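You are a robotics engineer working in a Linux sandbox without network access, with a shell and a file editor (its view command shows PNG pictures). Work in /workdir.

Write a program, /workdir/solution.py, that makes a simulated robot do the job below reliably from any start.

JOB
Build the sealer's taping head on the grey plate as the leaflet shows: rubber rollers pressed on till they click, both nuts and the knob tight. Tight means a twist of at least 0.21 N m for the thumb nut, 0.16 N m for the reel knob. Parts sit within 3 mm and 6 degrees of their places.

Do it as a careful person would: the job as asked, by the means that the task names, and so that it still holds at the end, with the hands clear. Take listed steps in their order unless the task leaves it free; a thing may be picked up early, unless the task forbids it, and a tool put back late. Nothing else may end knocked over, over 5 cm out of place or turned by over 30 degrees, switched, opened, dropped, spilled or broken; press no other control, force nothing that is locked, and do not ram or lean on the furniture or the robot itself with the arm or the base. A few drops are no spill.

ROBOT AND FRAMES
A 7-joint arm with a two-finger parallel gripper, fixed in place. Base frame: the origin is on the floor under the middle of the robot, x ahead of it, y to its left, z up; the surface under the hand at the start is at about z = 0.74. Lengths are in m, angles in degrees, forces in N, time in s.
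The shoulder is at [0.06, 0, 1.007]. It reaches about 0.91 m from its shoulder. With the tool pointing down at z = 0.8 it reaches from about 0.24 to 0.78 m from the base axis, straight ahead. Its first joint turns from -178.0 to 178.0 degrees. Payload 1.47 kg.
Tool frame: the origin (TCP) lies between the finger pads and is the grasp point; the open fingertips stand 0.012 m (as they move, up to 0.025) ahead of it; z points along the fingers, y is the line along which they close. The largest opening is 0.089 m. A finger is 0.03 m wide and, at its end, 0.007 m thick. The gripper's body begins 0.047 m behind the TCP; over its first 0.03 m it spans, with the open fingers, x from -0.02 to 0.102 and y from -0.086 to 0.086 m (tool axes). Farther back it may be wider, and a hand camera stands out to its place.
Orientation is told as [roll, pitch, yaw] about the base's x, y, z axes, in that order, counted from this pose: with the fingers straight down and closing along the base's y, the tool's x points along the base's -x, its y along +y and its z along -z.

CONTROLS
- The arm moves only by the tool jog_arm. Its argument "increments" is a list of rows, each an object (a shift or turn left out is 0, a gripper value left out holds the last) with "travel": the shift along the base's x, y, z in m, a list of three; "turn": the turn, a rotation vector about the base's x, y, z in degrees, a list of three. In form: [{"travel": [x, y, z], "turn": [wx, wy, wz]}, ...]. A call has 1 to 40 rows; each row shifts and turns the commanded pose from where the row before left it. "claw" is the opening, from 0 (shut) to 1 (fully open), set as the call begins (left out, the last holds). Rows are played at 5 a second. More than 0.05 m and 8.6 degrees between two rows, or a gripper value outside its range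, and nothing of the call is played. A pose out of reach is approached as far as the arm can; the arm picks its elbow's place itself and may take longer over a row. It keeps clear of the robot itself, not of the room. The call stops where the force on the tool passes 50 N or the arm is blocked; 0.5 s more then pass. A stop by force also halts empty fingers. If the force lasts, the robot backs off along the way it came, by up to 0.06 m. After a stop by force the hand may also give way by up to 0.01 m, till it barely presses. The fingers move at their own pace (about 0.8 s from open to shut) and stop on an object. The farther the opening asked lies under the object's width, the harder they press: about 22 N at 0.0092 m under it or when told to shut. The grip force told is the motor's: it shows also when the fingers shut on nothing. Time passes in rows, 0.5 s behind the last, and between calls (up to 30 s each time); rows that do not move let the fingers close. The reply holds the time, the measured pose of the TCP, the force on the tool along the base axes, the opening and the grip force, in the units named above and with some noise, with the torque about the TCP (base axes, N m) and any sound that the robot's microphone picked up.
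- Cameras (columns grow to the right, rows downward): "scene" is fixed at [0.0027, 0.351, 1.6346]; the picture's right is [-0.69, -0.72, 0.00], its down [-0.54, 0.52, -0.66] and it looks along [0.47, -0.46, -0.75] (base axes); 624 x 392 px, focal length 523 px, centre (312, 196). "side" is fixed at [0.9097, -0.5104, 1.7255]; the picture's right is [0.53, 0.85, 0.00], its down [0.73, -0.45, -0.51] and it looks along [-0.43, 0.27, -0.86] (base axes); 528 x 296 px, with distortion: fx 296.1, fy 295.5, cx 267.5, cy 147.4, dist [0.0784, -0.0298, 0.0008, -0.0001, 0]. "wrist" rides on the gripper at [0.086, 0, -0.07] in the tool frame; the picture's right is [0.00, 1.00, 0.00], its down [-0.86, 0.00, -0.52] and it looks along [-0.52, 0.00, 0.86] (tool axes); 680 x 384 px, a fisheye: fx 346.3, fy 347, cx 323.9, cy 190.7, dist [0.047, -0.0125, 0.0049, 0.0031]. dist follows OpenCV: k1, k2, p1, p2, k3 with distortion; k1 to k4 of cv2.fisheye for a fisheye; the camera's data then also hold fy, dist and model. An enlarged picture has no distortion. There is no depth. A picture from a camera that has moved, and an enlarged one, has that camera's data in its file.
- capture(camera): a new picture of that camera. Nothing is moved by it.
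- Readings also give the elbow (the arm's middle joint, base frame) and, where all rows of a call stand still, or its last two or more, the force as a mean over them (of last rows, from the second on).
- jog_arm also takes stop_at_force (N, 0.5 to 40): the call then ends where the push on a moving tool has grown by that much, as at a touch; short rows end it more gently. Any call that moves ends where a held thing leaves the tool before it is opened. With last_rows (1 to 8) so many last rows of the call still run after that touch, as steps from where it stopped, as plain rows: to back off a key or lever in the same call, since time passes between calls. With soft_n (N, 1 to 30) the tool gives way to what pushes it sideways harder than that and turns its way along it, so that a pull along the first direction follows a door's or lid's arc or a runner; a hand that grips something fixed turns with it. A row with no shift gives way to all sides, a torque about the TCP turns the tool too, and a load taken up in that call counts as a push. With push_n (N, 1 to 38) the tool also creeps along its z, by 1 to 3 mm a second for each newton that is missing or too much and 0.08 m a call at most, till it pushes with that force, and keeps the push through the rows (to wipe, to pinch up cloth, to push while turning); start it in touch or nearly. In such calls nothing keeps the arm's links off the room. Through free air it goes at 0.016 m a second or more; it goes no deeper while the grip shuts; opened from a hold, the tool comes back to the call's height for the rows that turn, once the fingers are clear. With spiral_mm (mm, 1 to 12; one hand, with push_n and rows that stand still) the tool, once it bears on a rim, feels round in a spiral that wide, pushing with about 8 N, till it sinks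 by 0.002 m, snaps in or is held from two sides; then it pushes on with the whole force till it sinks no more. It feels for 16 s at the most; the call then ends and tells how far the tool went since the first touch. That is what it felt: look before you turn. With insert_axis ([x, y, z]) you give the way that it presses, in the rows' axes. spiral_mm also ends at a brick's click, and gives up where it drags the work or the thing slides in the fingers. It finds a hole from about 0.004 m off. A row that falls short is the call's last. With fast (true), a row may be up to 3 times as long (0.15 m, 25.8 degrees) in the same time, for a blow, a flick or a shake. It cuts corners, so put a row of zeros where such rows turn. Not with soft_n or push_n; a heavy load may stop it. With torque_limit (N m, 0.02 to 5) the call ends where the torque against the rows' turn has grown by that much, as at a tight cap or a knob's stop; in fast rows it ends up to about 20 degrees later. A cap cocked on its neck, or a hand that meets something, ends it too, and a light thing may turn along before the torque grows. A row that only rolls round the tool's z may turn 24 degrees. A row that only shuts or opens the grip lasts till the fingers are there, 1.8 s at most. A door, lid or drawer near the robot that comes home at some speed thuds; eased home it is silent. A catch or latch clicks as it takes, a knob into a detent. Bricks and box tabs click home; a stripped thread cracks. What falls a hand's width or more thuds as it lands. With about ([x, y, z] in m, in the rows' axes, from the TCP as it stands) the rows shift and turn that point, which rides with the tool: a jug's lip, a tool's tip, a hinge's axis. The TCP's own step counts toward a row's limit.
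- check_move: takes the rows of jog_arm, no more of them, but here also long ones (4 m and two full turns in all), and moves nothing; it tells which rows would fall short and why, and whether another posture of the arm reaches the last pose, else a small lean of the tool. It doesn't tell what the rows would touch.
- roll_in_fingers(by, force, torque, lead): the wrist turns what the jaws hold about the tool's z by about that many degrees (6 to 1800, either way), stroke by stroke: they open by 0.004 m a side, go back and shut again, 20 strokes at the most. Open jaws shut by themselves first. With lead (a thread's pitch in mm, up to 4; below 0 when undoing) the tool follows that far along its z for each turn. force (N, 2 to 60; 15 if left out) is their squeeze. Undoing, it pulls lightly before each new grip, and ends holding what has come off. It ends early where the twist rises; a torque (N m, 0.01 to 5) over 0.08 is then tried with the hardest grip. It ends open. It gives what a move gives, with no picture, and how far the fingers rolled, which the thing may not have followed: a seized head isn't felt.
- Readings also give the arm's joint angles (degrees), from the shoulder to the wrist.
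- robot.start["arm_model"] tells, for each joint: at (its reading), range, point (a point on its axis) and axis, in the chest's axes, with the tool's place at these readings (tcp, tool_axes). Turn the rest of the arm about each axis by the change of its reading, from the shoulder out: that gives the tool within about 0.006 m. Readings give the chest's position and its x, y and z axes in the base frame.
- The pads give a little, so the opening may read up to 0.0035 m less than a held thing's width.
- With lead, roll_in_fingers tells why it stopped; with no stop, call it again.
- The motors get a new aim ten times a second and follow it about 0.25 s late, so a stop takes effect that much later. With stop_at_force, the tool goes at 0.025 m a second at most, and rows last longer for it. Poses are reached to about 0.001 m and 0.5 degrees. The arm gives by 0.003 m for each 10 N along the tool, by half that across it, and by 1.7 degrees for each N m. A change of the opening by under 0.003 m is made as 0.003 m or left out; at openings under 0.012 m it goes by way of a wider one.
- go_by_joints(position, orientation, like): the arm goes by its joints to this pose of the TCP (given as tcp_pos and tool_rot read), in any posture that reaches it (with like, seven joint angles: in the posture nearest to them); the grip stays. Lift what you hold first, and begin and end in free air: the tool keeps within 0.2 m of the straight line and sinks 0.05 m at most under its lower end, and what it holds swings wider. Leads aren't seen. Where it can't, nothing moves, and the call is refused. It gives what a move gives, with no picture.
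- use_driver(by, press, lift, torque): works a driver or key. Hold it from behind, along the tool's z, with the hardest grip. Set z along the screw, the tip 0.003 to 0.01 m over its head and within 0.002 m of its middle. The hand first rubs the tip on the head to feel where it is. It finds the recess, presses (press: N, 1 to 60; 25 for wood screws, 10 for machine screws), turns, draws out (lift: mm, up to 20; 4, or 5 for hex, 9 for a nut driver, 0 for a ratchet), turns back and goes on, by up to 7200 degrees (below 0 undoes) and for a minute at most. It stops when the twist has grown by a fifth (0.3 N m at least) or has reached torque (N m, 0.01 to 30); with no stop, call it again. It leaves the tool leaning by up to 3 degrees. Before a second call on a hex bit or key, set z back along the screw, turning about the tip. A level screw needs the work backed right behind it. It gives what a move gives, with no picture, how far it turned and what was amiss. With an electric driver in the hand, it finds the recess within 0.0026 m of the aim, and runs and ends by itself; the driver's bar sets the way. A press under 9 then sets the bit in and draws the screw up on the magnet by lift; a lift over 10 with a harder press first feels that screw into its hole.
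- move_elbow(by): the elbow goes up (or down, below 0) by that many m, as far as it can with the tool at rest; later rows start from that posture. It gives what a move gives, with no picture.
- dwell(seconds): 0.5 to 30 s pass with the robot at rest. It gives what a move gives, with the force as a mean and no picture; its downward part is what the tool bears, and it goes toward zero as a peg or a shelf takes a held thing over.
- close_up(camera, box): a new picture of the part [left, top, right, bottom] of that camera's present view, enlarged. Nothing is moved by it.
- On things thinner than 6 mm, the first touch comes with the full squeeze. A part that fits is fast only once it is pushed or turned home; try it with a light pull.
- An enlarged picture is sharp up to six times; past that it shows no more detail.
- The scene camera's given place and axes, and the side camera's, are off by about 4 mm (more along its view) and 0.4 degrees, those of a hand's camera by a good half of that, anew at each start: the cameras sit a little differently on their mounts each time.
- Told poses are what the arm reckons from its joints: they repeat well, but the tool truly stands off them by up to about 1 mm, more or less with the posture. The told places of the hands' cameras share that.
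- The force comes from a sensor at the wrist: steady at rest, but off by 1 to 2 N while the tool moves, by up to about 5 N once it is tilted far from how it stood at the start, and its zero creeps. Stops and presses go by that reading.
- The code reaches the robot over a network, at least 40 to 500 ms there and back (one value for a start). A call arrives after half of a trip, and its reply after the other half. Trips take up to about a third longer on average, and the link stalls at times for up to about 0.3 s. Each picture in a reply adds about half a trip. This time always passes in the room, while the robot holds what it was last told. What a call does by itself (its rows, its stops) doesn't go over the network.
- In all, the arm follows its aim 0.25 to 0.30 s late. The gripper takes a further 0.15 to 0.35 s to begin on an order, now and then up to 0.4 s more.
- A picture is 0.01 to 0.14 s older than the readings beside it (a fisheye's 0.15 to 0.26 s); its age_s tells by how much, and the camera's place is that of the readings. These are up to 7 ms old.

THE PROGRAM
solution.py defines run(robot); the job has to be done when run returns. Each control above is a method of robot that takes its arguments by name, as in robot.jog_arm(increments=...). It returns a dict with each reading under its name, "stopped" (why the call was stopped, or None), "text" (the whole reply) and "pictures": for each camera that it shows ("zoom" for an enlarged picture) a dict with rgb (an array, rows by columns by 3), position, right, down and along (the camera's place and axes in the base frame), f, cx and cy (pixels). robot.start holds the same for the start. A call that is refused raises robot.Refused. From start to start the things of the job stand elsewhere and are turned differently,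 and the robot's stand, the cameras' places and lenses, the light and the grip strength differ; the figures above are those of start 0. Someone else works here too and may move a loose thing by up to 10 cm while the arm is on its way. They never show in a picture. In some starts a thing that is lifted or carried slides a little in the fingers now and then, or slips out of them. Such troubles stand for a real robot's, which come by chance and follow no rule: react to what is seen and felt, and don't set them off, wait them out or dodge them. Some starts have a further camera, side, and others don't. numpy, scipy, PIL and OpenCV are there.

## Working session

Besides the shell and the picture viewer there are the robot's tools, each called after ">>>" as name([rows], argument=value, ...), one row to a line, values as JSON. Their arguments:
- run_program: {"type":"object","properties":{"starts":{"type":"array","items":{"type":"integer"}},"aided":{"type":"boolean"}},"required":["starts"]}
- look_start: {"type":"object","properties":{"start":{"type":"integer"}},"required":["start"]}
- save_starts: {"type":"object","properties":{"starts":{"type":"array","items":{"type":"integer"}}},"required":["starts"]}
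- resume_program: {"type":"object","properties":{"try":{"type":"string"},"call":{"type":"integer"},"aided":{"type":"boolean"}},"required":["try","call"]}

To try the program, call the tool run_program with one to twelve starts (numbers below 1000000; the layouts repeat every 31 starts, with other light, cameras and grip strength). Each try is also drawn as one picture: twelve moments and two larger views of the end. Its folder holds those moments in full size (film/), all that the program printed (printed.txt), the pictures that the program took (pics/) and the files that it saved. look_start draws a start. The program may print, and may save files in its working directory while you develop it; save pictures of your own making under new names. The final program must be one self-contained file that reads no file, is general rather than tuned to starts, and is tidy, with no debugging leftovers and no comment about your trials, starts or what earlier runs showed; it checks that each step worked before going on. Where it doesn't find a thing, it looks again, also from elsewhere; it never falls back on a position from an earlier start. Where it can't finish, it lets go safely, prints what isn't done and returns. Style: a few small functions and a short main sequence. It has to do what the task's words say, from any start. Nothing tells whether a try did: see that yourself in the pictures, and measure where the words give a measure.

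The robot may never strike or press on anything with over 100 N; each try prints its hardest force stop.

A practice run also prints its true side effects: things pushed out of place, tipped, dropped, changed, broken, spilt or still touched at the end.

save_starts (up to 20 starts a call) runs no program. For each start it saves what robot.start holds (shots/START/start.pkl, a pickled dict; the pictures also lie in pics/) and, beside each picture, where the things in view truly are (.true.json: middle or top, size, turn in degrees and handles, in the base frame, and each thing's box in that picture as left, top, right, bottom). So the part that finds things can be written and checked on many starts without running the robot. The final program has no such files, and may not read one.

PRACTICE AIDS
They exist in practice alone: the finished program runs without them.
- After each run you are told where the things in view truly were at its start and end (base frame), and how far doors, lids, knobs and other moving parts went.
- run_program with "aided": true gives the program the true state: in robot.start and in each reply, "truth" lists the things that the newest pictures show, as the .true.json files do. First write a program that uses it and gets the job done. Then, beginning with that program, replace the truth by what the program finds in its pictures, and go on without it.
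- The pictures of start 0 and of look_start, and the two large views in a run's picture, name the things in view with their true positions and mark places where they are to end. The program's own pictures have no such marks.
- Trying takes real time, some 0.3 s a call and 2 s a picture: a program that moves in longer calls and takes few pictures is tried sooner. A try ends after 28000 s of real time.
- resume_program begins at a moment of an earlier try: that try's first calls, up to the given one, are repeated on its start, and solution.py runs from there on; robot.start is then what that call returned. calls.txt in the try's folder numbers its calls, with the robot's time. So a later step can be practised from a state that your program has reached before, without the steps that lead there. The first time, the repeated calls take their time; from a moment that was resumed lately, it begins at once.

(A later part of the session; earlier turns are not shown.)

```bash
cd /workdir; ls; wc -l v_*.py m_*.py t_*.py; nproc
```

```text
base.py
build.sh
dims.py
geo.py
m_act.py
m_arm.py
m_bench.py
m_plan.py
off.py
pics
runs
sh.sh
shots
solution.py
start0
t_aid.py
t_common.py
t_e1.py
t_e2.py
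t_e3.py
t_e4.py
t_log.py
t_skip.py
t_survey.py
tmp
tools.py
v_core.py
v_find.py
v_fit.py
v_parts.py
v_search.py
  111 v_core.py
   62 v_find.py
  129 v_fit.py
   51 v_parts.py
  140 v_search.py
  192 m_act.py
  140 m_arm.py
  137 m_bench.py
  153 m_plan.py
   18 t_aid.py
    8 t_common.py
   77 t_e1.py
   20 t_e2.py
    6 t_e3.py
   76 t_e4.py
   90 t_log.py
    1 t_skip.py
    7 t_survey.py
 1418 total
2
```

```bash
cd /workdir; cat m_arm.py m_plan.py
```

```text
# ---------------------------------------------------------------- the arm

WIDEST = 0.089
DOWN = pose(turn=(0, 180, 0))


def rotation_of(T):
    return Rotation.from_matrix(T[:3, :3]).as_rotvec(degrees=True)


def frame(axes, origin):
    T = pose(origin)
    T[:3, :3] = Rotation.from_matrix(np.transpose(axes)).as_matrix()
    return T


def raised(T, height):
    return pose((0, 0, height)) @ T


def camera_pose(picture):
    return frame([picture[k] for k in ('right', 'down', 'along')], picture['position'])


class Arm:
    """Kinematics, for the posture with the elbow up and in the upright plane through the wrist."""

    def __init__(self, start):
        model, chest = start['arm_model'], frame(start['chest axes'], start['chest position'])
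        self.points, self.axes = apply(chest, model['point']), np.array(model['axis']) @ chest[:3, :3].T
        self.at, (low, high) = np.array(model['at']), np.transpose(model['range'])
        self.low, self.high = low + [15, 15, 0, 33, 55, 25, 7], high - [15, 15, 0, 5, 55, 15, 7]
        self.tool, self.shoulder = chest @ frame(model['tool_axes'], model['tcp']), self.points[0]

    def forward(self, joints):
        """The tool's pose, and a point and the direction of each joint's axis."""
        T, points, axes = np.eye(4), [], []
        for turn, point, axis in zip(Rotation.from_rotvec(self.axes * (joints - self.at)[:, None], degrees=True).as_matrix(),
                                     self.points, self.axes):
            points.append(apply(T, point))
            axes.append(T[:3, :3] @ axis)
            T[:3, 3] += T[:3, :3] @ (point - turn @ point)
            T[:3, :3] = T[:3, :3] @ turn
        return T @ self.tool, np.array(points), np.array(axes)

    def bearing(self, point):
        return np.degrees(np.arctan2(point[1] - self.shoulder[1], point[0] - self.shoulder[0]))

    def solve(self, goal):
        """Joint angles for a tool pose, or None if it is not within comfortable reach."""
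        bearing = self.bearing(apply(goal, (0, 0, -0.25)))
        spin = bearing - np.degrees(np.arctan2(-goal[0, 1], goal[1, 1])) + 180
        for bend in (55, -25):
            joints = self.converge(np.array([bearing, 25, 0, 80, 0, bend, spin], float), goal)
            if joints is not None and ((joints > self.low) & (joints < self.high)).all():
                return joints
        return None

    def converge(self, joints, goal):
        used = [0, 1, 3, 4, 5, 6]
        for _ in range(15):
            T, points, axes = self.forward(joints)
            error = np.append(goal[:3, 3] - T[:3, 3], np.radians(rotation_of(goal @ inv(T))))
            if abs(error).max() < 1e-3:
                return (joints + 180) % 360 - 180
            jacobian = np.hstack([np.cross(axes, T[:3, 3] - points), axes]).T
            change = np.degrees(np.linalg.lstsq(jacobian[:, used], error, rcond=1e-3)[0])
            joints[used] += change / max(1, abs(change).max() / 25)
        return None


class Trouble(Exception):
    """A step that did not work out."""


class Hand:
    """The gripper and the hand camera, commanded by absolute poses."""

    def __init__(self, robot):
        self.robot, self.reading, self.arm = robot, robot.start, Arm(robot.start)
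        self.lens = robot.start['pictures']['wrist']
        self.told_mount = self.mount = inv(self.pose) @ camera_pose(self.lens)
        self.aim = self.pose

    @property
    def pose(self):
        turn = Rotation.from_euler('xyz', self.reading['tool_rot'], degrees=True)
        return pose(self.reading['tcp_pos'], turn.as_rotvec(degrees=True)) @ DOWN

    @property
    def opening(self):
        return self.reading['gripper_width']

    def do(self, control, aim=None, **arguments):
        """Call a control; returns why it stopped early, or None."""
        try:
            self.reading = getattr(self.robot, control)(**arguments)
        except self.robot.Refused as why:
            raise Trouble(f'{control} was refused: {why}')
        self.aim = self.pose if aim is None or self.reading['stopped'] else aim
        return self.reading['stopped']

    def move(self, goal, stride=0.03, **options):
        """Go in a straight line."""
        shift, turn = goal[:3, 3] - self.aim[:3, 3], rotation_of(goal @ inv(self.aim))
        count = min(int(max(np.linalg.norm(shift) / stride, np.linalg.norm(turn) / 7)) + 1, 39)
        rows = [{'travel': (shift / count).tolist(), 'turn': (turn / count).tolist()}] * count + [{}]
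        return self.do('jog_arm', goal, increments=rows, **options)

    def reach(self, goal, **options):
        """Go in a straight line, and get there."""
        stopped = self.move(goal, **options)
        if stopped or np.linalg.norm(goal[:3, 3] - self.pose[:3, 3]) > 4 * MM:
            raise Trouble(stopped or 'the arm fell short')

    def fly(self, goal, joints):
        """Go by the joints, through free air."""
        angles = Rotation.from_matrix((goal @ DOWN)[:3, :3]).as_euler('xyz', degrees=True)
        if self.do('go_by_joints', goal, position=goal[:3, 3].tolist(), orientation=angles.tolist(), like=joints.tolist()):
            raise Trouble(self.reading['stopped'])

    def grip(self, opening):
        self.do('jog_arm', self.aim, increments=[{}] * 6, claw=float(np.clip(opening / WIDEST, 0, 1)))

    def view(self, picture):
        return View(picture, camera_pose(picture) @ inv(self.told_mount), self.opening)

    def look(self):
        return self.view(self.robot.capture(camera='wrist')['pictures']['wrist'])

    def look_closely(self, points):
        """An enlarged picture of the part of the view that holds the points."""
        pixels = project(self.lens, apply(inv(self.pose @ self.mount), points))
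        size = np.array(self.lens['rgb'].shape[1::-1])
        half = np.clip(np.ptp(pixels, axis=0).max() / 2 + 25, 70, size.min() / 2)
        middle = np.clip((pixels.min(0) + pixels.max(0)) / 2, half, size - half)
        region = [int(edge) for edge in (*(middle - half), *(middle + half))]
        return self.view(self.robot.close_up(camera='wrist', box=region)['pictures']['zoom'])


# ---------------------------------------------------------------- planning grasps

PAD, CARRY = 11 * MM, TABLE + 0.115
ANY = tuple(range(0, 360, 15))
Grip = namedtuple('Grip', 'height width spins offset', defaults=(ANY, 0))
GRIPS = {'long arm': Grip(45, 18), 'short arm': Grip(45, 18), 'knurled roller': Grip(44, 22), 'guide roller': Grip(44, 19),
         'spacer': Grip(47, 16), 'cover': Grip(13.5, 40, (0, 180)), 'nut': Grip(14, 27.5), 'red roller': Grip(37, 34),
         'black roller': Grip(37, 34), 'brush': Grip(37, 34, (90, 270)), 'hub': Grip(58, 22), 'tape': Grip(41, 19, ANY, 44.5),
         'knob': Grip(16, 39)}
TO_TAKE, TO_LET_GO = 16 * MM, 8 * MM
Plan = namedtuple('Plan', 'place tool goal')


def hand_solids(opening):
    wide = opening / 2 / MM + 45
    return finger_solids(opening) + [box(-20, 20, -wide, wide, -77, -47), box(0, 118, -30, 30, -125, -50),
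                                     box(-40, 40, -65, 65, -170, -77), box(-68, 0, -28, 28, -155, -78),
                                     box(-48, 48, -48, 48, -290, -170)]


def extents(solids):
    """Middles and half sizes of boxes."""
    return np.array([[(s.x, s.y, (s.z0 + s.z1) / 2), (s.a, s.b, (s.z1 - s.z0) / 2)] for s in solids]).transpose(1, 0, 2)


def lowest(tool, solids):
    middles, halves = extents(solids)
    return (apply(tool, middles)[:, 2] - halves @ abs(tool[2, :3])).min()


def gap(tool, solids, points):
    """The distance from boxes that ride with the tool to the nearest of the points (30 mm at most)."""
    middles, halves = extents(solids)
    local = apply(inv(tool), points)
    local = local[((local > (middles - halves).min(0) - 0.03) & (local < (middles + halves).max(0) + 0.03)).all(1)]
    return np.linalg.norm(np.maximum(abs(local[:, None] - middles) - halves, 0), axis=2).min(initial=0.03)


def forearm_gap(arm, joints, points):
    _, pivots, axes = arm.forward(joints)
    middles = pivots[5] - np.linspace(0, 0.3, 7)[:, None] * axes[4]
    tall = points[points[:, 2] > middles[:, 2].min() - 0.09]
    return min(middles[:, 2].min() - TABLE, np.linalg.norm(tall[:, None] - middles, axis=2).min(initial=1)) - 0.06


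def tilt(T):
    return np.degrees(np.arccos(min(abs(T[2, 2]), 1)))


def merit(arm, tool, opening, points, floor):
    """How good a pose is to take or leave a part in (roomy, upright, easy to reach); not above zero if it won't do."""
    solids = hand_solids(opening)
    room = lowest(tool, solids[2:]) - floor - 2 * MM
    room = room > 0 and min(room, gap(tool, solids, points[points[:, 2] > floor + MM]))
    joints = [arm.solve(raised(tool, height)) for height in (0, CARRY - floor + 0.015)] if room > 1.5 * MM else [None]
    if any(q is None for q in joints) or abs(joints[0] - joints[1]).max() > 50 or forearm_gap(arm, joints[0], points) < 5 * MM:
        return 0
    strain = 0.3 * tilt(tool) + 40 * abs(tool[2, 1]) + (joints[0][4] / 50) ** 2 + (joints[0][6] / 70) ** 2
    return 30 + 12 * np.log(min(room, 12 * MM) / MM) - strain


def grasps(thing, leans):
    """Tool poses that close level on a part, each with the part's pose that it goes with."""
    grip, places = GRIPS[thing.kind], [thing.pose]
    opening, floor, roll = grip.width * MM + TO_TAKE, thing.points[:, 2].min(), 0.12
    if thing.kind in TUBES and tilt(thing.pose) > 45:
        places.append(thing.pose @ pose((0, 0, 2 * cloud(thing.kind)[:, 2].mean()), (0, 180, 0)))
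        roll = 0.55
    for place, spin, lean in product(places, grip.spins, leans):
        tool = place @ pose((0, 0, grip.height * MM), (0, 0, spin)) @ DOWN @ pose((0, grip.offset * MM, 0), (0, lean, 0))
        tool = tool @ pose((0, 0, PAD - finger_reach(grip.width * MM)))
        if tool[2, 2] < -0.45 and abs(tool[2, 1]) < roll:
            tool = raised(tool, max(floor + 2.5 * MM - lowest(tool, finger_solids(opening)), 0))
            if gap(tool, hand_solids(opening), thing.points) > MM:
                yield place, tool


def ranked_grasps(arm, thing, leans, points, shunned=()):
    """The grasps that will do, best first; those like the shunned ones come last."""
    opening, floor, options = GRIPS[thing.kind].width * MM + TO_TAKE, thing.points[:, 2].min(), []
    for place, tool in grasps(thing, leans):
        value = merit(arm, tool, opening, points, floor) / (1 + sum(abs(tool - other).max() < 0.3 for other in shunned))
        if value > 0:
            options.append((value, place, tool))
    return sorted(options, key=lambda option: -option[0])


def best_goal(arm, kind, held, goals, points):
    """The merit of the best of the goals for a part that is held in this way, and that goal."""
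    opening = GRIPS[kind].width * MM + TO_LET_GO
    return max(((merit(arm, goal @ inv(held), opening, points, apply(goal, cloud(kind))[:, 2].min()), goal) for goal in goals),
               key=lambda pair: pair[0], default=(0, None))


def plan(arm, thing, leans, goals, points, shunned):
    """The best way to take a part and bring it to one of the goals, or None."""
    found, record = None, 0
    for value, place, tool in ranked_grasps(arm, thing, leans, points, shunned):
        if value > record + 2:
            other, goal = best_goal(arm, thing.kind, inv(tool) @ place, goals, points)
            if min(value, other) > record:
                found, record = Plan(place, tool, goal), min(value, other)
    plan.record = record
    return found


def free_places(arm, kind, turn, outline, points):
    """Poses for a part on bare table, inside the outline and within easy reach."""
    def leeway(spots):
        return np.minimum(taken.query(spots)[0], 0.015 - (spots @ outline.equations[:, :2].T + outline.equations[:, 2]).max(1))

    taken, spots, goals = cKDTree(points[:, :2]), np.mgrid[-1:1:0.015, -1:1:0.015].reshape(2, -1).T, []
    spots = spots[abs(np.hypot(*(spots - arm.shoulder[:2]).T) - 0.48) < 0.17]
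    worth = leeway(spots)
    for _ in range(6):
        spot = spots[worth.argmax()]
        worth[np.hypot(*(spots - spot).T) < 0.08] = -1
        goals += [pose((*spot, TABLE), (0, 0, yaw)) @ resting(kind, turn) for yaw in range(0, 360, 30)]
    return [goal for goal in goals if leeway(apply(goal, some(cloud(kind), 200))[:, :2]).min() > 0.018]


def plan_regrasp(arm, thing, outline, points, shunned):
    """A way to stand a part up within easy reach, or else to lay it where there is room to stand it up."""
    def can_be_stood_up(goal):
        return any(value > 30 for value, _, _ in ranked_grasps(arm, Thing(thing.kind, goal), (-40, 40), points))

    found = plan(arm, thing, range(-60, 61, 5), free_places(arm, thing.kind, UPRIGHT, outline, points), points, shunned)
    if found or thing.kind not in TUBES:
        return found
    goals = list(filter(can_be_stood_up, free_places(arm, thing.kind, LYING, outline, points)))
    return plan(arm, thing, range(-130, 131, 10), goals, points, shunned)


# ---------------------------------------------------------------- the leaflet's steps

Step = namedtuple('Step', 'kind base seat tip yaws')


def step(kind, at, height, tip, yaws=ANY, base='plate'):
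    """A part, its seat on the plate or on an arm (mm), the height of the pin's tip, and the turns that it may have."""
    return Step(kind, base, pose(np.array([*at, height]) * MM), (tip - height) * MM, yaws)


STEPS = [step('long arm', ROW[1], DECK, 68, [-99]), step('short arm', ROW[4], DECK, 68, [-78]),
         step('knurled roller', ROW[2], DECK, 68), step('guide roller', ROW[3], DECK, 68),
         step('spacer', ROW[0], DECK, 88), step('spacer', ROW[5], DECK, 88),
         step('cover', (-62.65, 45), DECK + 58, 88, [0, 180]),
         step('nut', ROW[0], DECK + 63, 88), step('nut', ROW[5], DECK + 63, 88),
         step('red roller', (92, 0), 7.3, 60, base='long arm'), step('black roller', (74, 0), 7.3, 60, base='short arm'),
         step('brush', (-63.7, -30), DECK, 36, [0]), step('hub', SPINDLE, DECK, 87, [0, 90, 180, 270]),
         step('tape', SPINDLE, DECK + 3, DECK + 45), step('knob', SPINDLE, DECK + 64, 87)]
```

```bash
cd /workdir; cat m_bench.py m_act.py
```

```text
# ---------------------------------------------------------------- the bench as it has been seen

BEARINGS = np.arange(-72, 97, 12)
STOCK = [kind for kind in TONES for _ in range(2 if kind in ('nut', 'spacer') else 1)]


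class Bench:
    """The things on the table, the one in the fingers, and the ways between them."""

    def __init__(self, robot):
        self.hand = Hand(robot)
        self.arm, self.things, self.lost, self.ghosts = self.hand.arm, [], [], []
        self.load = self.held = self.white = self.outline = None

    def others(self, thing):
        return [other for other in self.things if other is not thing]

    def obstacles(self, thing):
        return np.vstack([other.points for other in self.others(thing)] + [self.arm.shoulder])

    def get(self, kind):
        return next(thing for thing in self.things if thing.kind == kind)

    def over(self, bearing, radius, height):
        """The tool upright at this place, with its camera on the far side."""
        return pose((*self.arm.shoulder[:2], height), (0, 0, bearing)) @ pose((radius, 0, 0), (0, 0, 180)) @ DOWN

    def carried(self, tool):
        """Points of the fingertips and of what they hold."""
        points = apply(self.held, some(cloud(self.load.kind), 300)) if self.load else np.zeros((0, 3))
        return apply(tool, np.vstack([points, (0, 0, 0.025)]))

    def aloft(self, tool):
        bottom = min(lowest(tool, hand_solids(self.hand.opening)), self.carried(tool)[:, 2].min())
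        return raised(tool, max(CARRY - bottom, 0))

    def is_clear(self, route, points):
        """Whether the hand and its load pass everything on a route through these postures."""
        solids, tree = hand_solids(self.hand.opening), cKDTree(points)
        for start, end in zip(route, route[1:]):
            for joints in np.linspace(start, end, 20)[1:-1]:
                tool = self.arm.forward(joints)[0]
                if self.aloft(tool)[2, 3] > tool[2, 3] + 0.02 or min(
                        gap(tool, solids, points), tree.query(self.carried(tool))[0].min(), forearm_gap(self.arm, joints, points)) < 0.015:
                    return False
        return True

    def rise(self):
        if self.aloft(self.hand.aim)[2, 3] > self.hand.aim[2, 3] + 3 * MM:
            self.hand.reach(self.aloft(self.hand.aim))

    def travel(self, goal):
        """Go up, over everything, and down to the goal."""
        self.rise()
        top, points = self.aloft(goal), self.obstacles(self.load)
        leave, enter = (self.over(self.arm.bearing(T[:3, 3]), 0.45, TABLE + 0.25) for T in (self.hand.pose, goal))
        for stops in ([top], [leave, top], [enter, top], [leave, enter, top]):
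            postures = [self.arm.solve(stop) for stop in stops]
            if any(joints is None for joints in postures):
                raise Trouble('the place is out of reach')
            if self.is_clear([np.array(self.hand.reading['joint angles']), *postures], points[points[:, 2] > TABLE + 0.05]):
                break
        for stop, joints in zip(stops, postures):
            self.hand.fly(stop, joints)
        self.hand.reach(goal)

    def scan(self, bearings):
        """Views of the table from high up, at these bearings."""
        views = []
        for bearing in sorted(bearings, reverse=bool(self.arm.bearing(self.hand.pose[:3, 3]) > np.mean(bearings))):
            self.travel(self.over(bearing, 0.53, TABLE + 0.32) @ pose(turn=(20, 0, 0)) @ pose(turn=(0, 0, -90)))
            views.append(self.hand.look())
        return views

    def missing(self):
        kinds = list(STOCK)
        for thing in self.things:
            kinds.remove(thing.kind)
        return kinds

    def find_missing(self, views):
        layers = Layers(views, self.hand.mount, self.white)
        for kind in self.missing():
            thing = locate(layers, kind, self.things + self.ghosts)
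            self.things += [thing] if thing else []

    def calibrate(self, plate):
        """Look at the plate with the hand turned four ways, to learn how the camera sits on it."""
        spot, views = apply(plate.pose, (-0.06, 0.02, 0)), []
        radius = min(np.hypot(*(spot - self.arm.shoulder)[:2]), 0.58)
        for twist, height in ((-135, 0.23), (-45, 0.135), (45, 0.23), (135, 0.135)):
            self.travel(self.over(self.arm.bearing(spot), radius, TABLE + height) @ pose(turn=(0, 0, twist)))
            views.append(self.hand.look())
        plate.pose, self.hand.mount, share = fit(views, self.hand.told_mount, plate, (5, 5, 0.3, 0.05, 0.05, 2),
                                                 (8, 5, 3, 2, 1.5, 1, 1, 0.7), mount_spread=(3, 3, 4, 0.3, 0.3, 0.3))
        if share < 0.25:
            self.hand.mount = self.hand.told_mount
            raise Trouble('the plate is not where it was seen')

    def survey(self):
        """Find the plate, and then everything else."""
        self.things, views = [], self.scan(BEARINGS)
        self.white = white_of(views)
        plate = locate(Layers(views, self.hand.mount, self.white), 'plate', [])
        if not plate:
            raise Trouble('the plate is not to be seen')
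        self.things = [plate]
        self.calibrate(plate)
        self.find_missing(views)
        self.outline = ConvexHull(np.vstack([thing.points[:, :2] for thing in self.things if thing.kind != 'leaflet']))

    def search(self, kind, near):
        """Look for a part around a point, and then all over the table."""
        width = np.degrees(0.13 / np.hypot(*(near - self.arm.shoulder)[:2])) + 12
        for bearings in (BEARINGS[abs(BEARINGS - self.arm.bearing(near)) < width], BEARINGS + 6):
            if kind in self.missing() and len(bearings):
                self.find_missing(self.scan(bearings))

    def lose(self, thing):
        """A part is not where it was: look for it, and doubt a place that has failed before."""
        self.things.remove(thing)
        if any(other.kind == thing.kind and np.linalg.norm(other.middle - thing.middle) < 0.01 for other in self.lost):
            self.ghosts.append(thing)
        self.lost.append(thing)
        self.search(thing.kind, thing.middle)

    def spare(self, kind):
        """A loose part of this kind."""
        for _ in range(2):
            loose = [thing for thing in self.things if thing.kind == kind and not thing.fitted]
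            if loose:
                return min(loose, key=lambda thing: np.linalg.norm(thing.middle - self.hand.pose[:3, 3]))
            self.search(kind, self.hand.pose[:3, 3])
        self.ghosts = []
        raise Trouble(f'no {kind} is to be seen')


# ---------------------------------------------------------------- handling the parts

TORQUES = {'nut': 0.32, 'knob': 0.25}
PITCH = 1.25


def outline_points(thing):
    return apply(thing.pose, some(cloud(thing.kind), 300))


def confirm(bench, thing, reaches):
    """Look closely at a resting part and correct its pose; returns the correction."""
    before, view = thing.pose, bench.hand.look_closely(outline_points(thing))
    if settle(thing, [view], bench.hand.mount, bench.others(thing), reaches) < 0.33:
        thing.pose = before
        bench.lose(thing)
        raise Trouble(f'the {thing.kind} is not where it was')
    return thing.pose @ inv(before)


def take(bench, thing, way):
    """Pick a part up, looking at it on the way down and again before the fingers close."""
    hand, grip, place, tool = bench.hand, GRIPS[thing.kind], way.place, way.tool
    thing.shunned.append(tool)
    hand.grip(grip.width * MM + TO_TAKE)
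    bench.travel(raised(tool, 0.08))
    for reaches in ((6, 4, 2.5, 1.5), (3, 2, 1.5)):
        change = confirm(bench, thing, reaches)
        place, tool = change @ place, change @ tool
        hand.reach(raised(tool, hand.aim[2, 3] - tool[2, 3]), stop_at_force=6)
        hand.reach(tool, stop_at_force=6)
    hand.grip(0)
    if abs(hand.opening - grip.width * MM + MM) > 4 * MM:
        raise Trouble(f'the fingers did not close on the {thing.kind}')
    bench.load, bench.held = thing, inv(hand.pose) @ place
    bench.held[1, 3] -= apply(bench.held, (0, 0, grip.height * MM))[1] + grip.offset * MM
    bench.rise()
    thing.shunned.pop()


def look_at_load(bench, target):
    """Measure how the part sits in the fingers; returns the view, which also shows the target."""
    hand, thing = bench.hand, bench.load
    thing.pose = hand.pose @ bench.held
    view = hand.look_closely(np.vstack([outline_points(thing), target]))
    thing.pose, pivot = view.tool @ bench.held, view.tool @ pose((0, 0, finger_reach(hand.opening) - PAD))
    thing.pose, _, share = fit([view], hand.mount, thing, (1, 0.5, 0.15, 0.3, 0.4, 0.4), (3, 2, 1.2, 0.8), pivot=pivot)
    bench.held = inv(view.tool) @ thing.pose
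    return view


def let_go(bench):
    if bench.load:
        bench.load.pose = bench.hand.pose @ bench.held
    opening = GRIPS[bench.load.kind].width * MM if bench.load else bench.hand.opening
    bench.load = None
    bench.hand.grip(opening + TO_LET_GO)


def set_down(bench, goal):
    """Stand or lay the held part on the table."""
    hand, thing = bench.hand, bench.load
    bench.travel(raised(goal @ inv(bench.held), 0.04))
    look_at_load(bench, goal[:3, 3])
    tool = goal @ inv(bench.held)
    hand.reach(raised(tool, 0.02), stop_at_force=6)
    hand.move(raised(tool, -0.005), stride=0.003, stop_at_force=4)
    if hand.pose[2, 3] > tool[2, 3] + 6 * MM:
        raise Trouble('something is in the way on the table')
    let_go(bench)
    thing.pose = goal
    bench.rise()


def nudges(kind):
    """Small changes of place to try when a part meets its pin's tip."""
    size = 1.1 if kind in TORQUES else 1.6
    return [pose()] + [pose(turn=(0, 0, turn)) @ pose((size * ring * MM, 0, 0)) @ pose(turn=(0, 0, -turn))
                       for ring, every in ((1, 60), (1.9, 40)) for turn in range(0, 360, every)]


def follow(bench, base, place):
    """Move a base to a newly measured pose, and with the plate everything that is fitted on it."""
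    change = place @ inv(base.pose)
    for thing in bench.things:
        if thing is base or thing.fitted and base.kind == 'plate':
            thing.pose = change @ thing.pose


def put_on(bench, step, goal):
    """Bring the held part down over its pin till it sits, or till its thread can take."""
    hand, base = bench.hand, bench.get(step.base)
    seat = inv(base.pose) @ goal
    bench.travel(raised(goal @ inv(bench.held), step.tip + 0.018))
    view = look_at_load(bench, raised(goal, step.tip - 0.015)[:3, 3])
    place, _, share = fit([view], hand.mount, base, (1, 1, 0.03, 0.01, 0.01, 0.1 if step.base == 'plate' else 1), (3, 2, 1, 0.7), bench.others(base))
    follow(bench, base, place)
    goal = base.pose @ seat
    enough = step.tip - 3 * MM if step.kind in TORQUES else 2.5 * MM
    for nudge in nudges(step.kind):
        tool = goal @ nudge @ inv(bench.held)
        hand.reach(raised(tool, step.tip + 3 * MM))
        hand.move(raised(tool, -4 * MM), stride=0.005, stop_at_force=10)
        if 'roller' in step.kind and step.base != 'plate' and hand.pose[2, 3] - tool[2, 3] < 0.02:
            hand.move(raised(tool, -12 * MM), stride=0.002, stop_at_force=32)
        if hand.pose[2, 3] - tool[2, 3] < enough:
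            return goal
        hand.reach(raised(hand.aim, tool[2, 3] + step.tip + 3 * MM - hand.aim[2, 3]))
    raise Trouble(f'the {step.kind} does not go on')


def tighten(bench, kind):
    for _ in range(6):
        stopped = bench.hand.do('roll_in_fingers', by=1800, force=20, torque=TORQUES[kind], lead=PITCH)
        if stopped:
            break
    if not stopped or 'twist' not in stopped:
        raise Trouble(f'the {kind} does not come tight')


def check_seat(bench, thing, goal):
    """Look whether a part that was let go sits in its place."""
    bench.hand.reach(raised(bench.hand.aim, 0.05))
    thing.pose = goal
    view = bench.hand.look_closely(outline_points(thing))
    place, _, share = fit([view], bench.hand.mount, thing, (0.5, 0.5, 3, 0.3, 0.3, 1), (4, 3, 2, 1.5), bench.others(thing))
    thing.fitted = True


def fit_part(bench, step):
    """One try at a step: the part goes on, or else it is moved to where it can be taken upright."""
    thing, base = bench.spare(step.kind), bench.get(step.base)
    points = bench.obstacles(thing)
    seats = [base.pose @ step.seat @ pose(turn=(0, 0, yaw)) for yaw in step.yaws]
    way = plan(bench.arm, thing, [0], seats, points, thing.shunned)
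    if not way:
        way = plan_regrasp(bench.arm, thing, bench.outline, points, thing.shunned)
        if not way:
            raise Trouble(f'there is no room to take the {thing.kind}')
        take(bench, thing, way)
        set_down(bench, way.goal)
        return False
    take(bench, thing, way)
    goal = put_on(bench, step, way.goal)
    if step.kind in TORQUES:
        tighten(bench, step.kind)
    let_go(bench)
    check_seat(bench, thing, goal)
    return True


def recover(bench):
    """After a trouble: put down what is still held, or look for what has fallen."""
    hand, thing = bench.hand, bench.load
    if thing and hand.reading['grip_force'] > 3 and abs(hand.opening - GRIPS[thing.kind].width * MM) < 6 * MM:
        points = bench.obstacles(thing)
        for turn in RESTS.get(thing.kind, [UPRIGHT]):
            goals = free_places(bench.arm, thing.kind, turn, bench.outline, points)
            value, goal = best_goal(bench.arm, thing.kind, bench.held, goals, points)
            if value > 0:
                return set_down(bench, goal)
    let_go(bench)
    bench.rise()
    if thing:
        bench.lose(thing)


def keep_trying(bench, action, tries):
    """Whether an action came off, with the bench put in order after each trouble."""
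    troubled = False
    for _ in range(tries):
        try:
            if troubled:
                recover(bench)
            troubled = False
            if action() is not False:
                return True
        except Trouble as why:
            print('trouble:', why)
            troubled = True
    return False


def run(robot):
    bench, left = Bench(robot), list(STEPS)
    if keep_trying(bench, bench.survey, 3):
        while left and keep_trying(bench, lambda: fit_part(bench, left[0]), 9):
            left.pop(0)
    keep_trying(bench, lambda: recover(bench), 3)
    print('not done: ' + ', '.join(step.kind for step in left) if left else 'the taping head is built')
```

```bash
cd /workdir; cat v_core.py v_parts.py v_fit.py
```

```text
import numpy as np
import cv2
from collections import namedtuple
from functools import cache
from itertools import product
from scipy.spatial import ConvexHull, cKDTree
from scipy.spatial.transform import Rotation

MM = 0.001
Solid = namedtuple('Solid', 'kind x y a b z0 z1')


def cyl(x, y, radius, z0, z1, kind='cyl'):
    return Solid(kind, *(MM * np.array([x, y, radius, radius, z0, z1])))


def hole(x, y, radius, z0, z1):
    return cyl(x, y, radius, z0, z1, 'hole')


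def box(x0, x1, y0, y1, z0, z1):
    return Solid('box', *(MM * np.array([(x0 + x1) / 2, (y0 + y1) / 2, abs(x1 - x0) / 2, abs(y1 - y0) / 2, z0, z1])))


def pose(shift=(0, 0, 0), turn=(0, 0, 0)):
    """A 4x4 pose from a shift (m) and a rotation vector (degrees)."""
    T = np.eye(4)
    T[:3, :3] = Rotation.from_rotvec(np.array(turn, float), degrees=True).as_matrix()
    T[:3, 3] = shift
    return T


inv = np.linalg.inv


def apply(T, points):
    return np.asarray(points) @ T[:3, :3].T + T[:3, 3]


def hidden(points, eye, solids, margin=-0.3 * MM):
    """Which points have one of the solids between them and the eye."""
    ray = eye - points + 1e-9
    result = np.zeros(len(points), bool)
    for s in solids:
        if s.kind == 'hole':
            continue
        start = points - [s.x, s.y, (s.z0 + s.z1) / 2]
        half = np.array([s.a, s.b, (s.z1 - s.z0) / 2]) + margin
        ends = np.array([(-half - start) / ray, (half - start) / ray])
        enter, leave = ends.min(0).max(1), ends.max(0).min(1)
        if s.kind == 'cyl':
            speed = (ray[:, :2] ** 2).sum(1)
            middle = -(start[:, :2] * ray[:, :2]).sum(1) / speed
            square = middle ** 2 - ((start[:, :2] ** 2).sum(1) - half[0] ** 2) / speed
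            chord = np.sqrt(np.maximum(square, 0))
            enter, leave = np.maximum(enter, middle - chord), np.minimum(leave, middle + chord)
        result |= np.maximum(enter, 0) < np.minimum(leave, 1)
    return result


def line(a, b, step):
    a, b = np.array(a), np.array(b)
    length = np.linalg.norm(b - a)
    t = np.linspace(0, 1, int(length / step + 0.437) + 2)[1:-1, None]
    return np.hstack([a + t * (b - a), 0 * t + (b - a) / length])


def circle(s, z, step):
    t = np.linspace(0, 2 * np.pi, max(12, int(2 * np.pi * s.a / step)), endpoint=False)
    return np.column_stack([s.x + s.a * np.cos(t), s.y + s.a * np.sin(t), z + 0 * t, -np.sin(t), np.cos(t), 0 * t])


def all_edges(solids, eye, step):
    found = []
    for s in solids:
        if s.kind == 'box':
            corners = [(s.x + i * s.a, s.y + j * s.b) for i, j in ((-1, -1), (1, -1), (1, 1), (-1, 1))]
            for a, b in zip(corners, corners[1:] + corners[:1]):
                found += [line((*a, z), (*b, z), step) for z in (s.z0, s.z1)]
                found.append(line((*a, s.z0), (*a, s.z1), step))
            continue
        found += [circle(s, z, step / 2 if s.kind == 'hole' else step) for z in (s.z0, s.z1)]
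        distance = np.hypot(eye[0] - s.x, eye[1] - s.y)
        if s.kind == 'cyl' and distance > 1.5 * s.a:
            for side in (-1, 1):
                t = np.arctan2(eye[1] - s.y, eye[0] - s.x) + side * np.arccos(s.a / distance)
                rim = (s.x + s.a * np.cos(t), s.y + s.a * np.sin(t))
                found.append(line((*rim, s.z0), (*rim, s.z1), step))
    return np.vstack(found)


def edges(solids, eye, step):
    """Points and tangents of the edges and outlines that the eye sees, in the solids' own frame."""
    found = all_edges(solids, eye, step)
    found = found[~hidden(found[:, :3], eye, solids)]
    return found[:, :3], found[:, 3:]


def fill(solids, step):
    """A grid of points inside the solids and outside their holes."""
    blocks = []
    for s in solids:
        if s.kind != 'hole':
            spans = ((s.x - s.a, s.x + s.a), (s.y - s.b, s.y + s.b), (s.z0, s.z1))
            grid = np.stack(np.meshgrid(*(np.linspace(a, b, int((b - a) / step) + 2) for a, b in spans)), -1).reshape(-1, 3)
            blocks.append(grid if s.kind == 'box' else grid[np.hypot(*(grid[:, :2] - [s.x, s.y]).T) < s.a + step / 4])
    points = np.vstack(blocks)
    for s in solids:
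        if s.kind == 'hole':
            points = points[np.hypot(*(points[:, :2] - [s.x, s.y]).T) > s.a]
    return points


# ---------------------------------------------------------------- the parts (sizes in mm)

def tube(radius, height, bore=4.55):
    """Its chamfers make a tube look a little smaller than it is."""
    return [cyl(0, 0, radius - 0.07, 0.5, height - 0.4), hole(0, 0, bore, 0.4, height - 0.4)]


def swing_arm(length):
    return tube(9.05, 56) + [box(-10.9, length + 10.9, -10.9, 10.9, 0.4, 7.3), hole(length / 2, 0, 4, 0, 7.3),
                             cyl(length, 0, 3.92, 7.3, 58.9)]


def screw_cap(radius, height, boss_radius, boss_height):
    return [cyl(0, 0, radius, boss_height, height), cyl(0, 0, boss_radius, 0, boss_height), hole(0, 0, 4.77, 0, height)]


DECK = 12
ROW = [(-147.65 + 34 * k, 45) for k in range(6)]
SPINDLE = (105.3, 15)
SHAPES = {
    'plate': [box(-164.9, 164.9, -79.9, 79.9, 3.2, 10.8), cyl(*SPINDLE, 4.95, DECK, 75), cyl(*SPINDLE, 3.92, 75, 85.5)]
    + [cyl(*at, 3.92, DECK, 67 if 0 < k < 5 else 86.5) for k, at in enumerate(ROW)]
    + [cyl(*at, 2.92, DECK, 25) for at in ((-120.9, -0.4), (-4.2, 8.8))]
    + [cyl(x, -30, 2.92, DECK, 35) for x in (-72.7, -54.7)],
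    'long arm': swing_arm(92),
    'short arm': swing_arm(74),
    'knurled roller': tube(10.9, 55, 4.7),
    'guide roller': tube(9.5, 55),
    'spacer': tube(8.05, 57.8),
    'cover': [box(-98.8, 98.8, -19.85, 19.85, 0.4, 4.8), box(-49.6, 49.6, 17.15, 19.85, 4.8, 15.8),
              box(-49.6, 49.6, -19.85, -17.15, 4.8, 15.8), hole(-85, 0, 4.75, 0, 4.8), hole(85, 0, 4.75, 0, 4.8)],
    'nut': screw_cap(13.5, 14.7, 8, 4.7),
    'red roller': tube(17, 50) + [hole(0, 0, 8.7, 0.4, 49.6)],
    'black roller': tube(17, 50) + [hole(0, 0, 8.7, 0.4, 49.6)],
    'brush': [box(-16.9, 16.9, -9, 9, 0.2, 47.7), box(-13, 13, -25, -9, 4, 45),
              hole(-9, 0, 3.9, 0.2, 47.7), hole(9, 0, 3.9, 0.2, 47.7)],
    'hub': tube(11.1, 64, 5.55) + [cyl(0, 0, 45.9, 0.4, 2.7), box(-36.8, 36.8, -1.9, 1.9, 2.7, 44),
                                   box(-1.9, 1.9, -36.8, 36.8, 2.7, 44)],
    'tape': tube(53.9, 48, 37.9),
    'knob': screw_cap(19, 20, 9.5, 7),
    'peg board': [box(-103.5, 103.5, -61.5, 61.5, 0.5, 7.5)] + [cyl(x, y, 3, 7.5, 22) for x in (-76.5, 0, 76.5) for y in (-35.5, 35.5)],
    'leaflet': [box(51, 135, 61, 77, 0, 0.1), cyl(165, 56, 22, 0, 0.1), box(49.5, 191, 16, 84, -0.1, 0), box(-210, 210, 4, 310, -1, 0)],
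}


@cache
def cloud(kind):
    """Points that fill a part."""
    return fill(SHAPES[kind], (4 if kind in ('plate', 'leaflet', 'peg board', 'tape') else 2.5) * MM)


def finger_reach(opening):
    """How far the fingertips stand ahead of the TCP at this opening."""
    return float(np.interp(opening, [0, 0.02, 0.04, 0.06, 0.075, 0.089], [0.025, 0.0248, 0.0234, 0.0202, 0.0166, 0.012]))


def finger_solids(opening):
    """The fingers and their links in the tool frame."""
    gap, tip = opening / 2 / MM, finger_reach(opening) / MM
    steps = [(15.5, 0, 7, -40, 0), (11, 0, 14, -40, -17), (16, 1, 25, -60, -36), (16, 10, 42, -75, -48)]
    return [box(-wide, wide, side * (gap + inner), side * (gap + outer), tip + back, tip + front)
            for wide, inner, outer, back, front in steps for side in (-1, 1)]


class View:
    """A picture of the hand camera, with the pose of the tool that carried it."""

    def __init__(self, picture, tool, opening):
        self.data, self.tool, self.fingers = picture, tool, finger_solids(opening)
        self.rgb = cv2.GaussianBlur(picture['rgb'].astype(np.float32), (0, 0), 0.8)
        self.slopes = np.dstack([cv2.Scharr(self.rgb, -1, *d, scale=1 / 32) for d in ((1, 0), (0, 1))])

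    def pixels(self, mount, points):
        return project(self.data, apply(inv(self.tool @ mount), points))

    def inside(self, pixels):
        return ((pixels > 2) & (pixels < np.array(self.rgb.shape[1::-1]) - 3)).all(-1)

    def sees(self, mount, points, margin=MM):
        """Which points are in the picture and not behind the fingers."""
        behind = hidden(apply(inv(self.tool), points), mount[:3, 3], self.fingers, margin)
        return self.inside(self.pixels(mount, points)) & ~behind


def project(data, points):
    """Pixels of points given in the camera frame."""
    depth, off_axis = np.maximum(points[..., 2], 1e-3), np.hypot(points[..., 0], points[..., 1]) + 1e-9
    scale = 1 / depth
    if data.get('model') == 'fisheye':
        angle = np.arctan2(off_axis, depth)
        scale = angle * np.polyval([*data['dist'][::-1], 1], angle ** 2) / off_axis
    return points[..., :2] * scale[..., None] * [data['f'], data.get('fy', data['f'])] + [data['cx'], data['cy']]


def sample(image, pixels):
    pixels = pixels.astype(np.float32)
    return np.dstack([cv2.remap(image[..., i:i + 3], pixels, None, cv2.INTER_LINEAR)
                      for i in range(0, image.shape[2], 3)])


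Matches = namedtuple('Matches', 'points normals pixels weights metres')


def match_edges(view, mount, solids, place, reach, others=()):
    """For the model's visible edge points, the best picture edge within reach along each normal."""
    to_camera = inv(view.tool @ mount) @ place
    eye = inv(to_camera)[:3, 3]
    points, tangents = edges(solids, eye, 1.5 * MM)
    pixels = project(view.data, apply(to_camera, points))
    keep = view.sees(mount, apply(place, points), 0.7 * MM)
    for other in others:
        to_other = inv(other.pose) @ place
        keep &= ~hidden(apply(to_other, points), apply(to_other, eye), SHAPES[other.kind], MM)
    if not keep.any():
        return None
    points, pixels = points[keep], pixels[keep]
    along = project(view.data, apply(to_camera, points + 1e-4 * tangents[keep])) - pixels
    along /= np.linalg.norm(along, axis=1, keepdims=True) + 1e-9
    normals = along[:, ::-1] * [1, -1]
    metres = np.linalg.norm(points - eye, axis=1) / view.data['f']
    span = max(reach / np.median(metres), 2)
    offsets = np.arange(-int(span) - 1, int(span) + 2)
    track = pixels[:, None] + offsets[:, None] * normals[:, None]
    slopes = sum(sample(view.slopes, track + k * along[:, None]) for k in (-2, 0, 2)) / 3
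    across, sideways = (np.linalg.norm(slopes[..., :3] * d[:, :1, None] + slopes[..., 3:] * d[:, 1:, None], axis=2)
                        for d in (normals, along))
    middle = across[:, 1:-1]
    peaks = (middle >= across[:, :-2]) & (middle > across[:, 2:]) & view.inside(track[:, 1:-1])
    strength = np.maximum(across - 2.5 * sideways - 1, 0)[:, 1:-1] * peaks
    best = (np.sqrt(strength) * np.exp(-(offsets[1:-1] / span) ** 2)).argmax(1)
    rows = np.arange(len(points))
    a, b, c = (across[rows, best + k] for k in range(3))
    shift = offsets[best + 1] + np.clip((a - c) / (2 * (a + c - 2 * b) - 1e-6), -0.5, 0.5)
    weights = strength[rows, best] / (strength[rows, best] + 6)
    return Matches(points, normals, pixels + shift[:, None] * normals, weights, metres)


def misses(view, mount, place, found):
    """How far (m) each matched edge lies from the model's."""
    pixels = project(view.data, apply(inv(view.tool @ mount) @ place, found.points))
    return ((pixels - found.pixels) * found.normals).sum(1) * found.metres


def nudged(T, change):
    """A pose shifted (mm) and turned (degrees) in its own frame."""
    return T @ pose(change[:3] * MM, change[3:])


def fit(views, mount, thing, spread, reaches, others=(), pivot=None, mount_spread=None):
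    """Bring a model onto the edges in the views; spread is how far (mm, degrees) each freedom may be off.

    Returns its pose, the camera mount, and the share of its visible edges that the pictures bear out.
    """
    spread = np.array([*spread, *(mount_spread or [])], float)
    x, share, solids, place = np.zeros(len(spread)), 0, SHAPES[thing.kind], thing.pose
    pivot = place if pivot is None else pivot

    def unpack(x):
        return nudged(pivot, x[:6]) @ inv(pivot) @ place, nudged(mount, x[6:]) if mount_spread else mount

    def residuals(x, pairs):
        return np.concatenate([misses(view, *unpack(x)[::-1], found) for view, found in pairs]) / MM

    for reach in reaches:
        pairs = [(view, match_edges(view, unpack(x)[1], solids, unpack(x)[0], reach * MM, others)) for view in views]
        pairs = [pair for pair in pairs if pair[1]]
        if not pairs:
            return place, mount, 0
        error, strength = residuals(x, pairs), np.concatenate([found.weights for _, found in pairs])
        slope = np.transpose([residuals(x + 0.01 * unit, pairs) - error for unit in np.eye(len(x))]) / 0.01
        step = 0 * x
        for _ in range(8):
            weight = 10 * strength / (1 + ((error + slope @ step) / (reach / 3)) ** 2) ** 2
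            step = -np.linalg.solve(slope.T @ (slope * weight[:, None]) + np.diag(spread ** -2),
                                    slope.T @ (weight * error) + x / spread ** 2)
        x = x + step
        share = np.mean((strength > 0.2) & (abs(error + slope @ step) < reaches[-1] / 2))
    return *unpack(x), share
```

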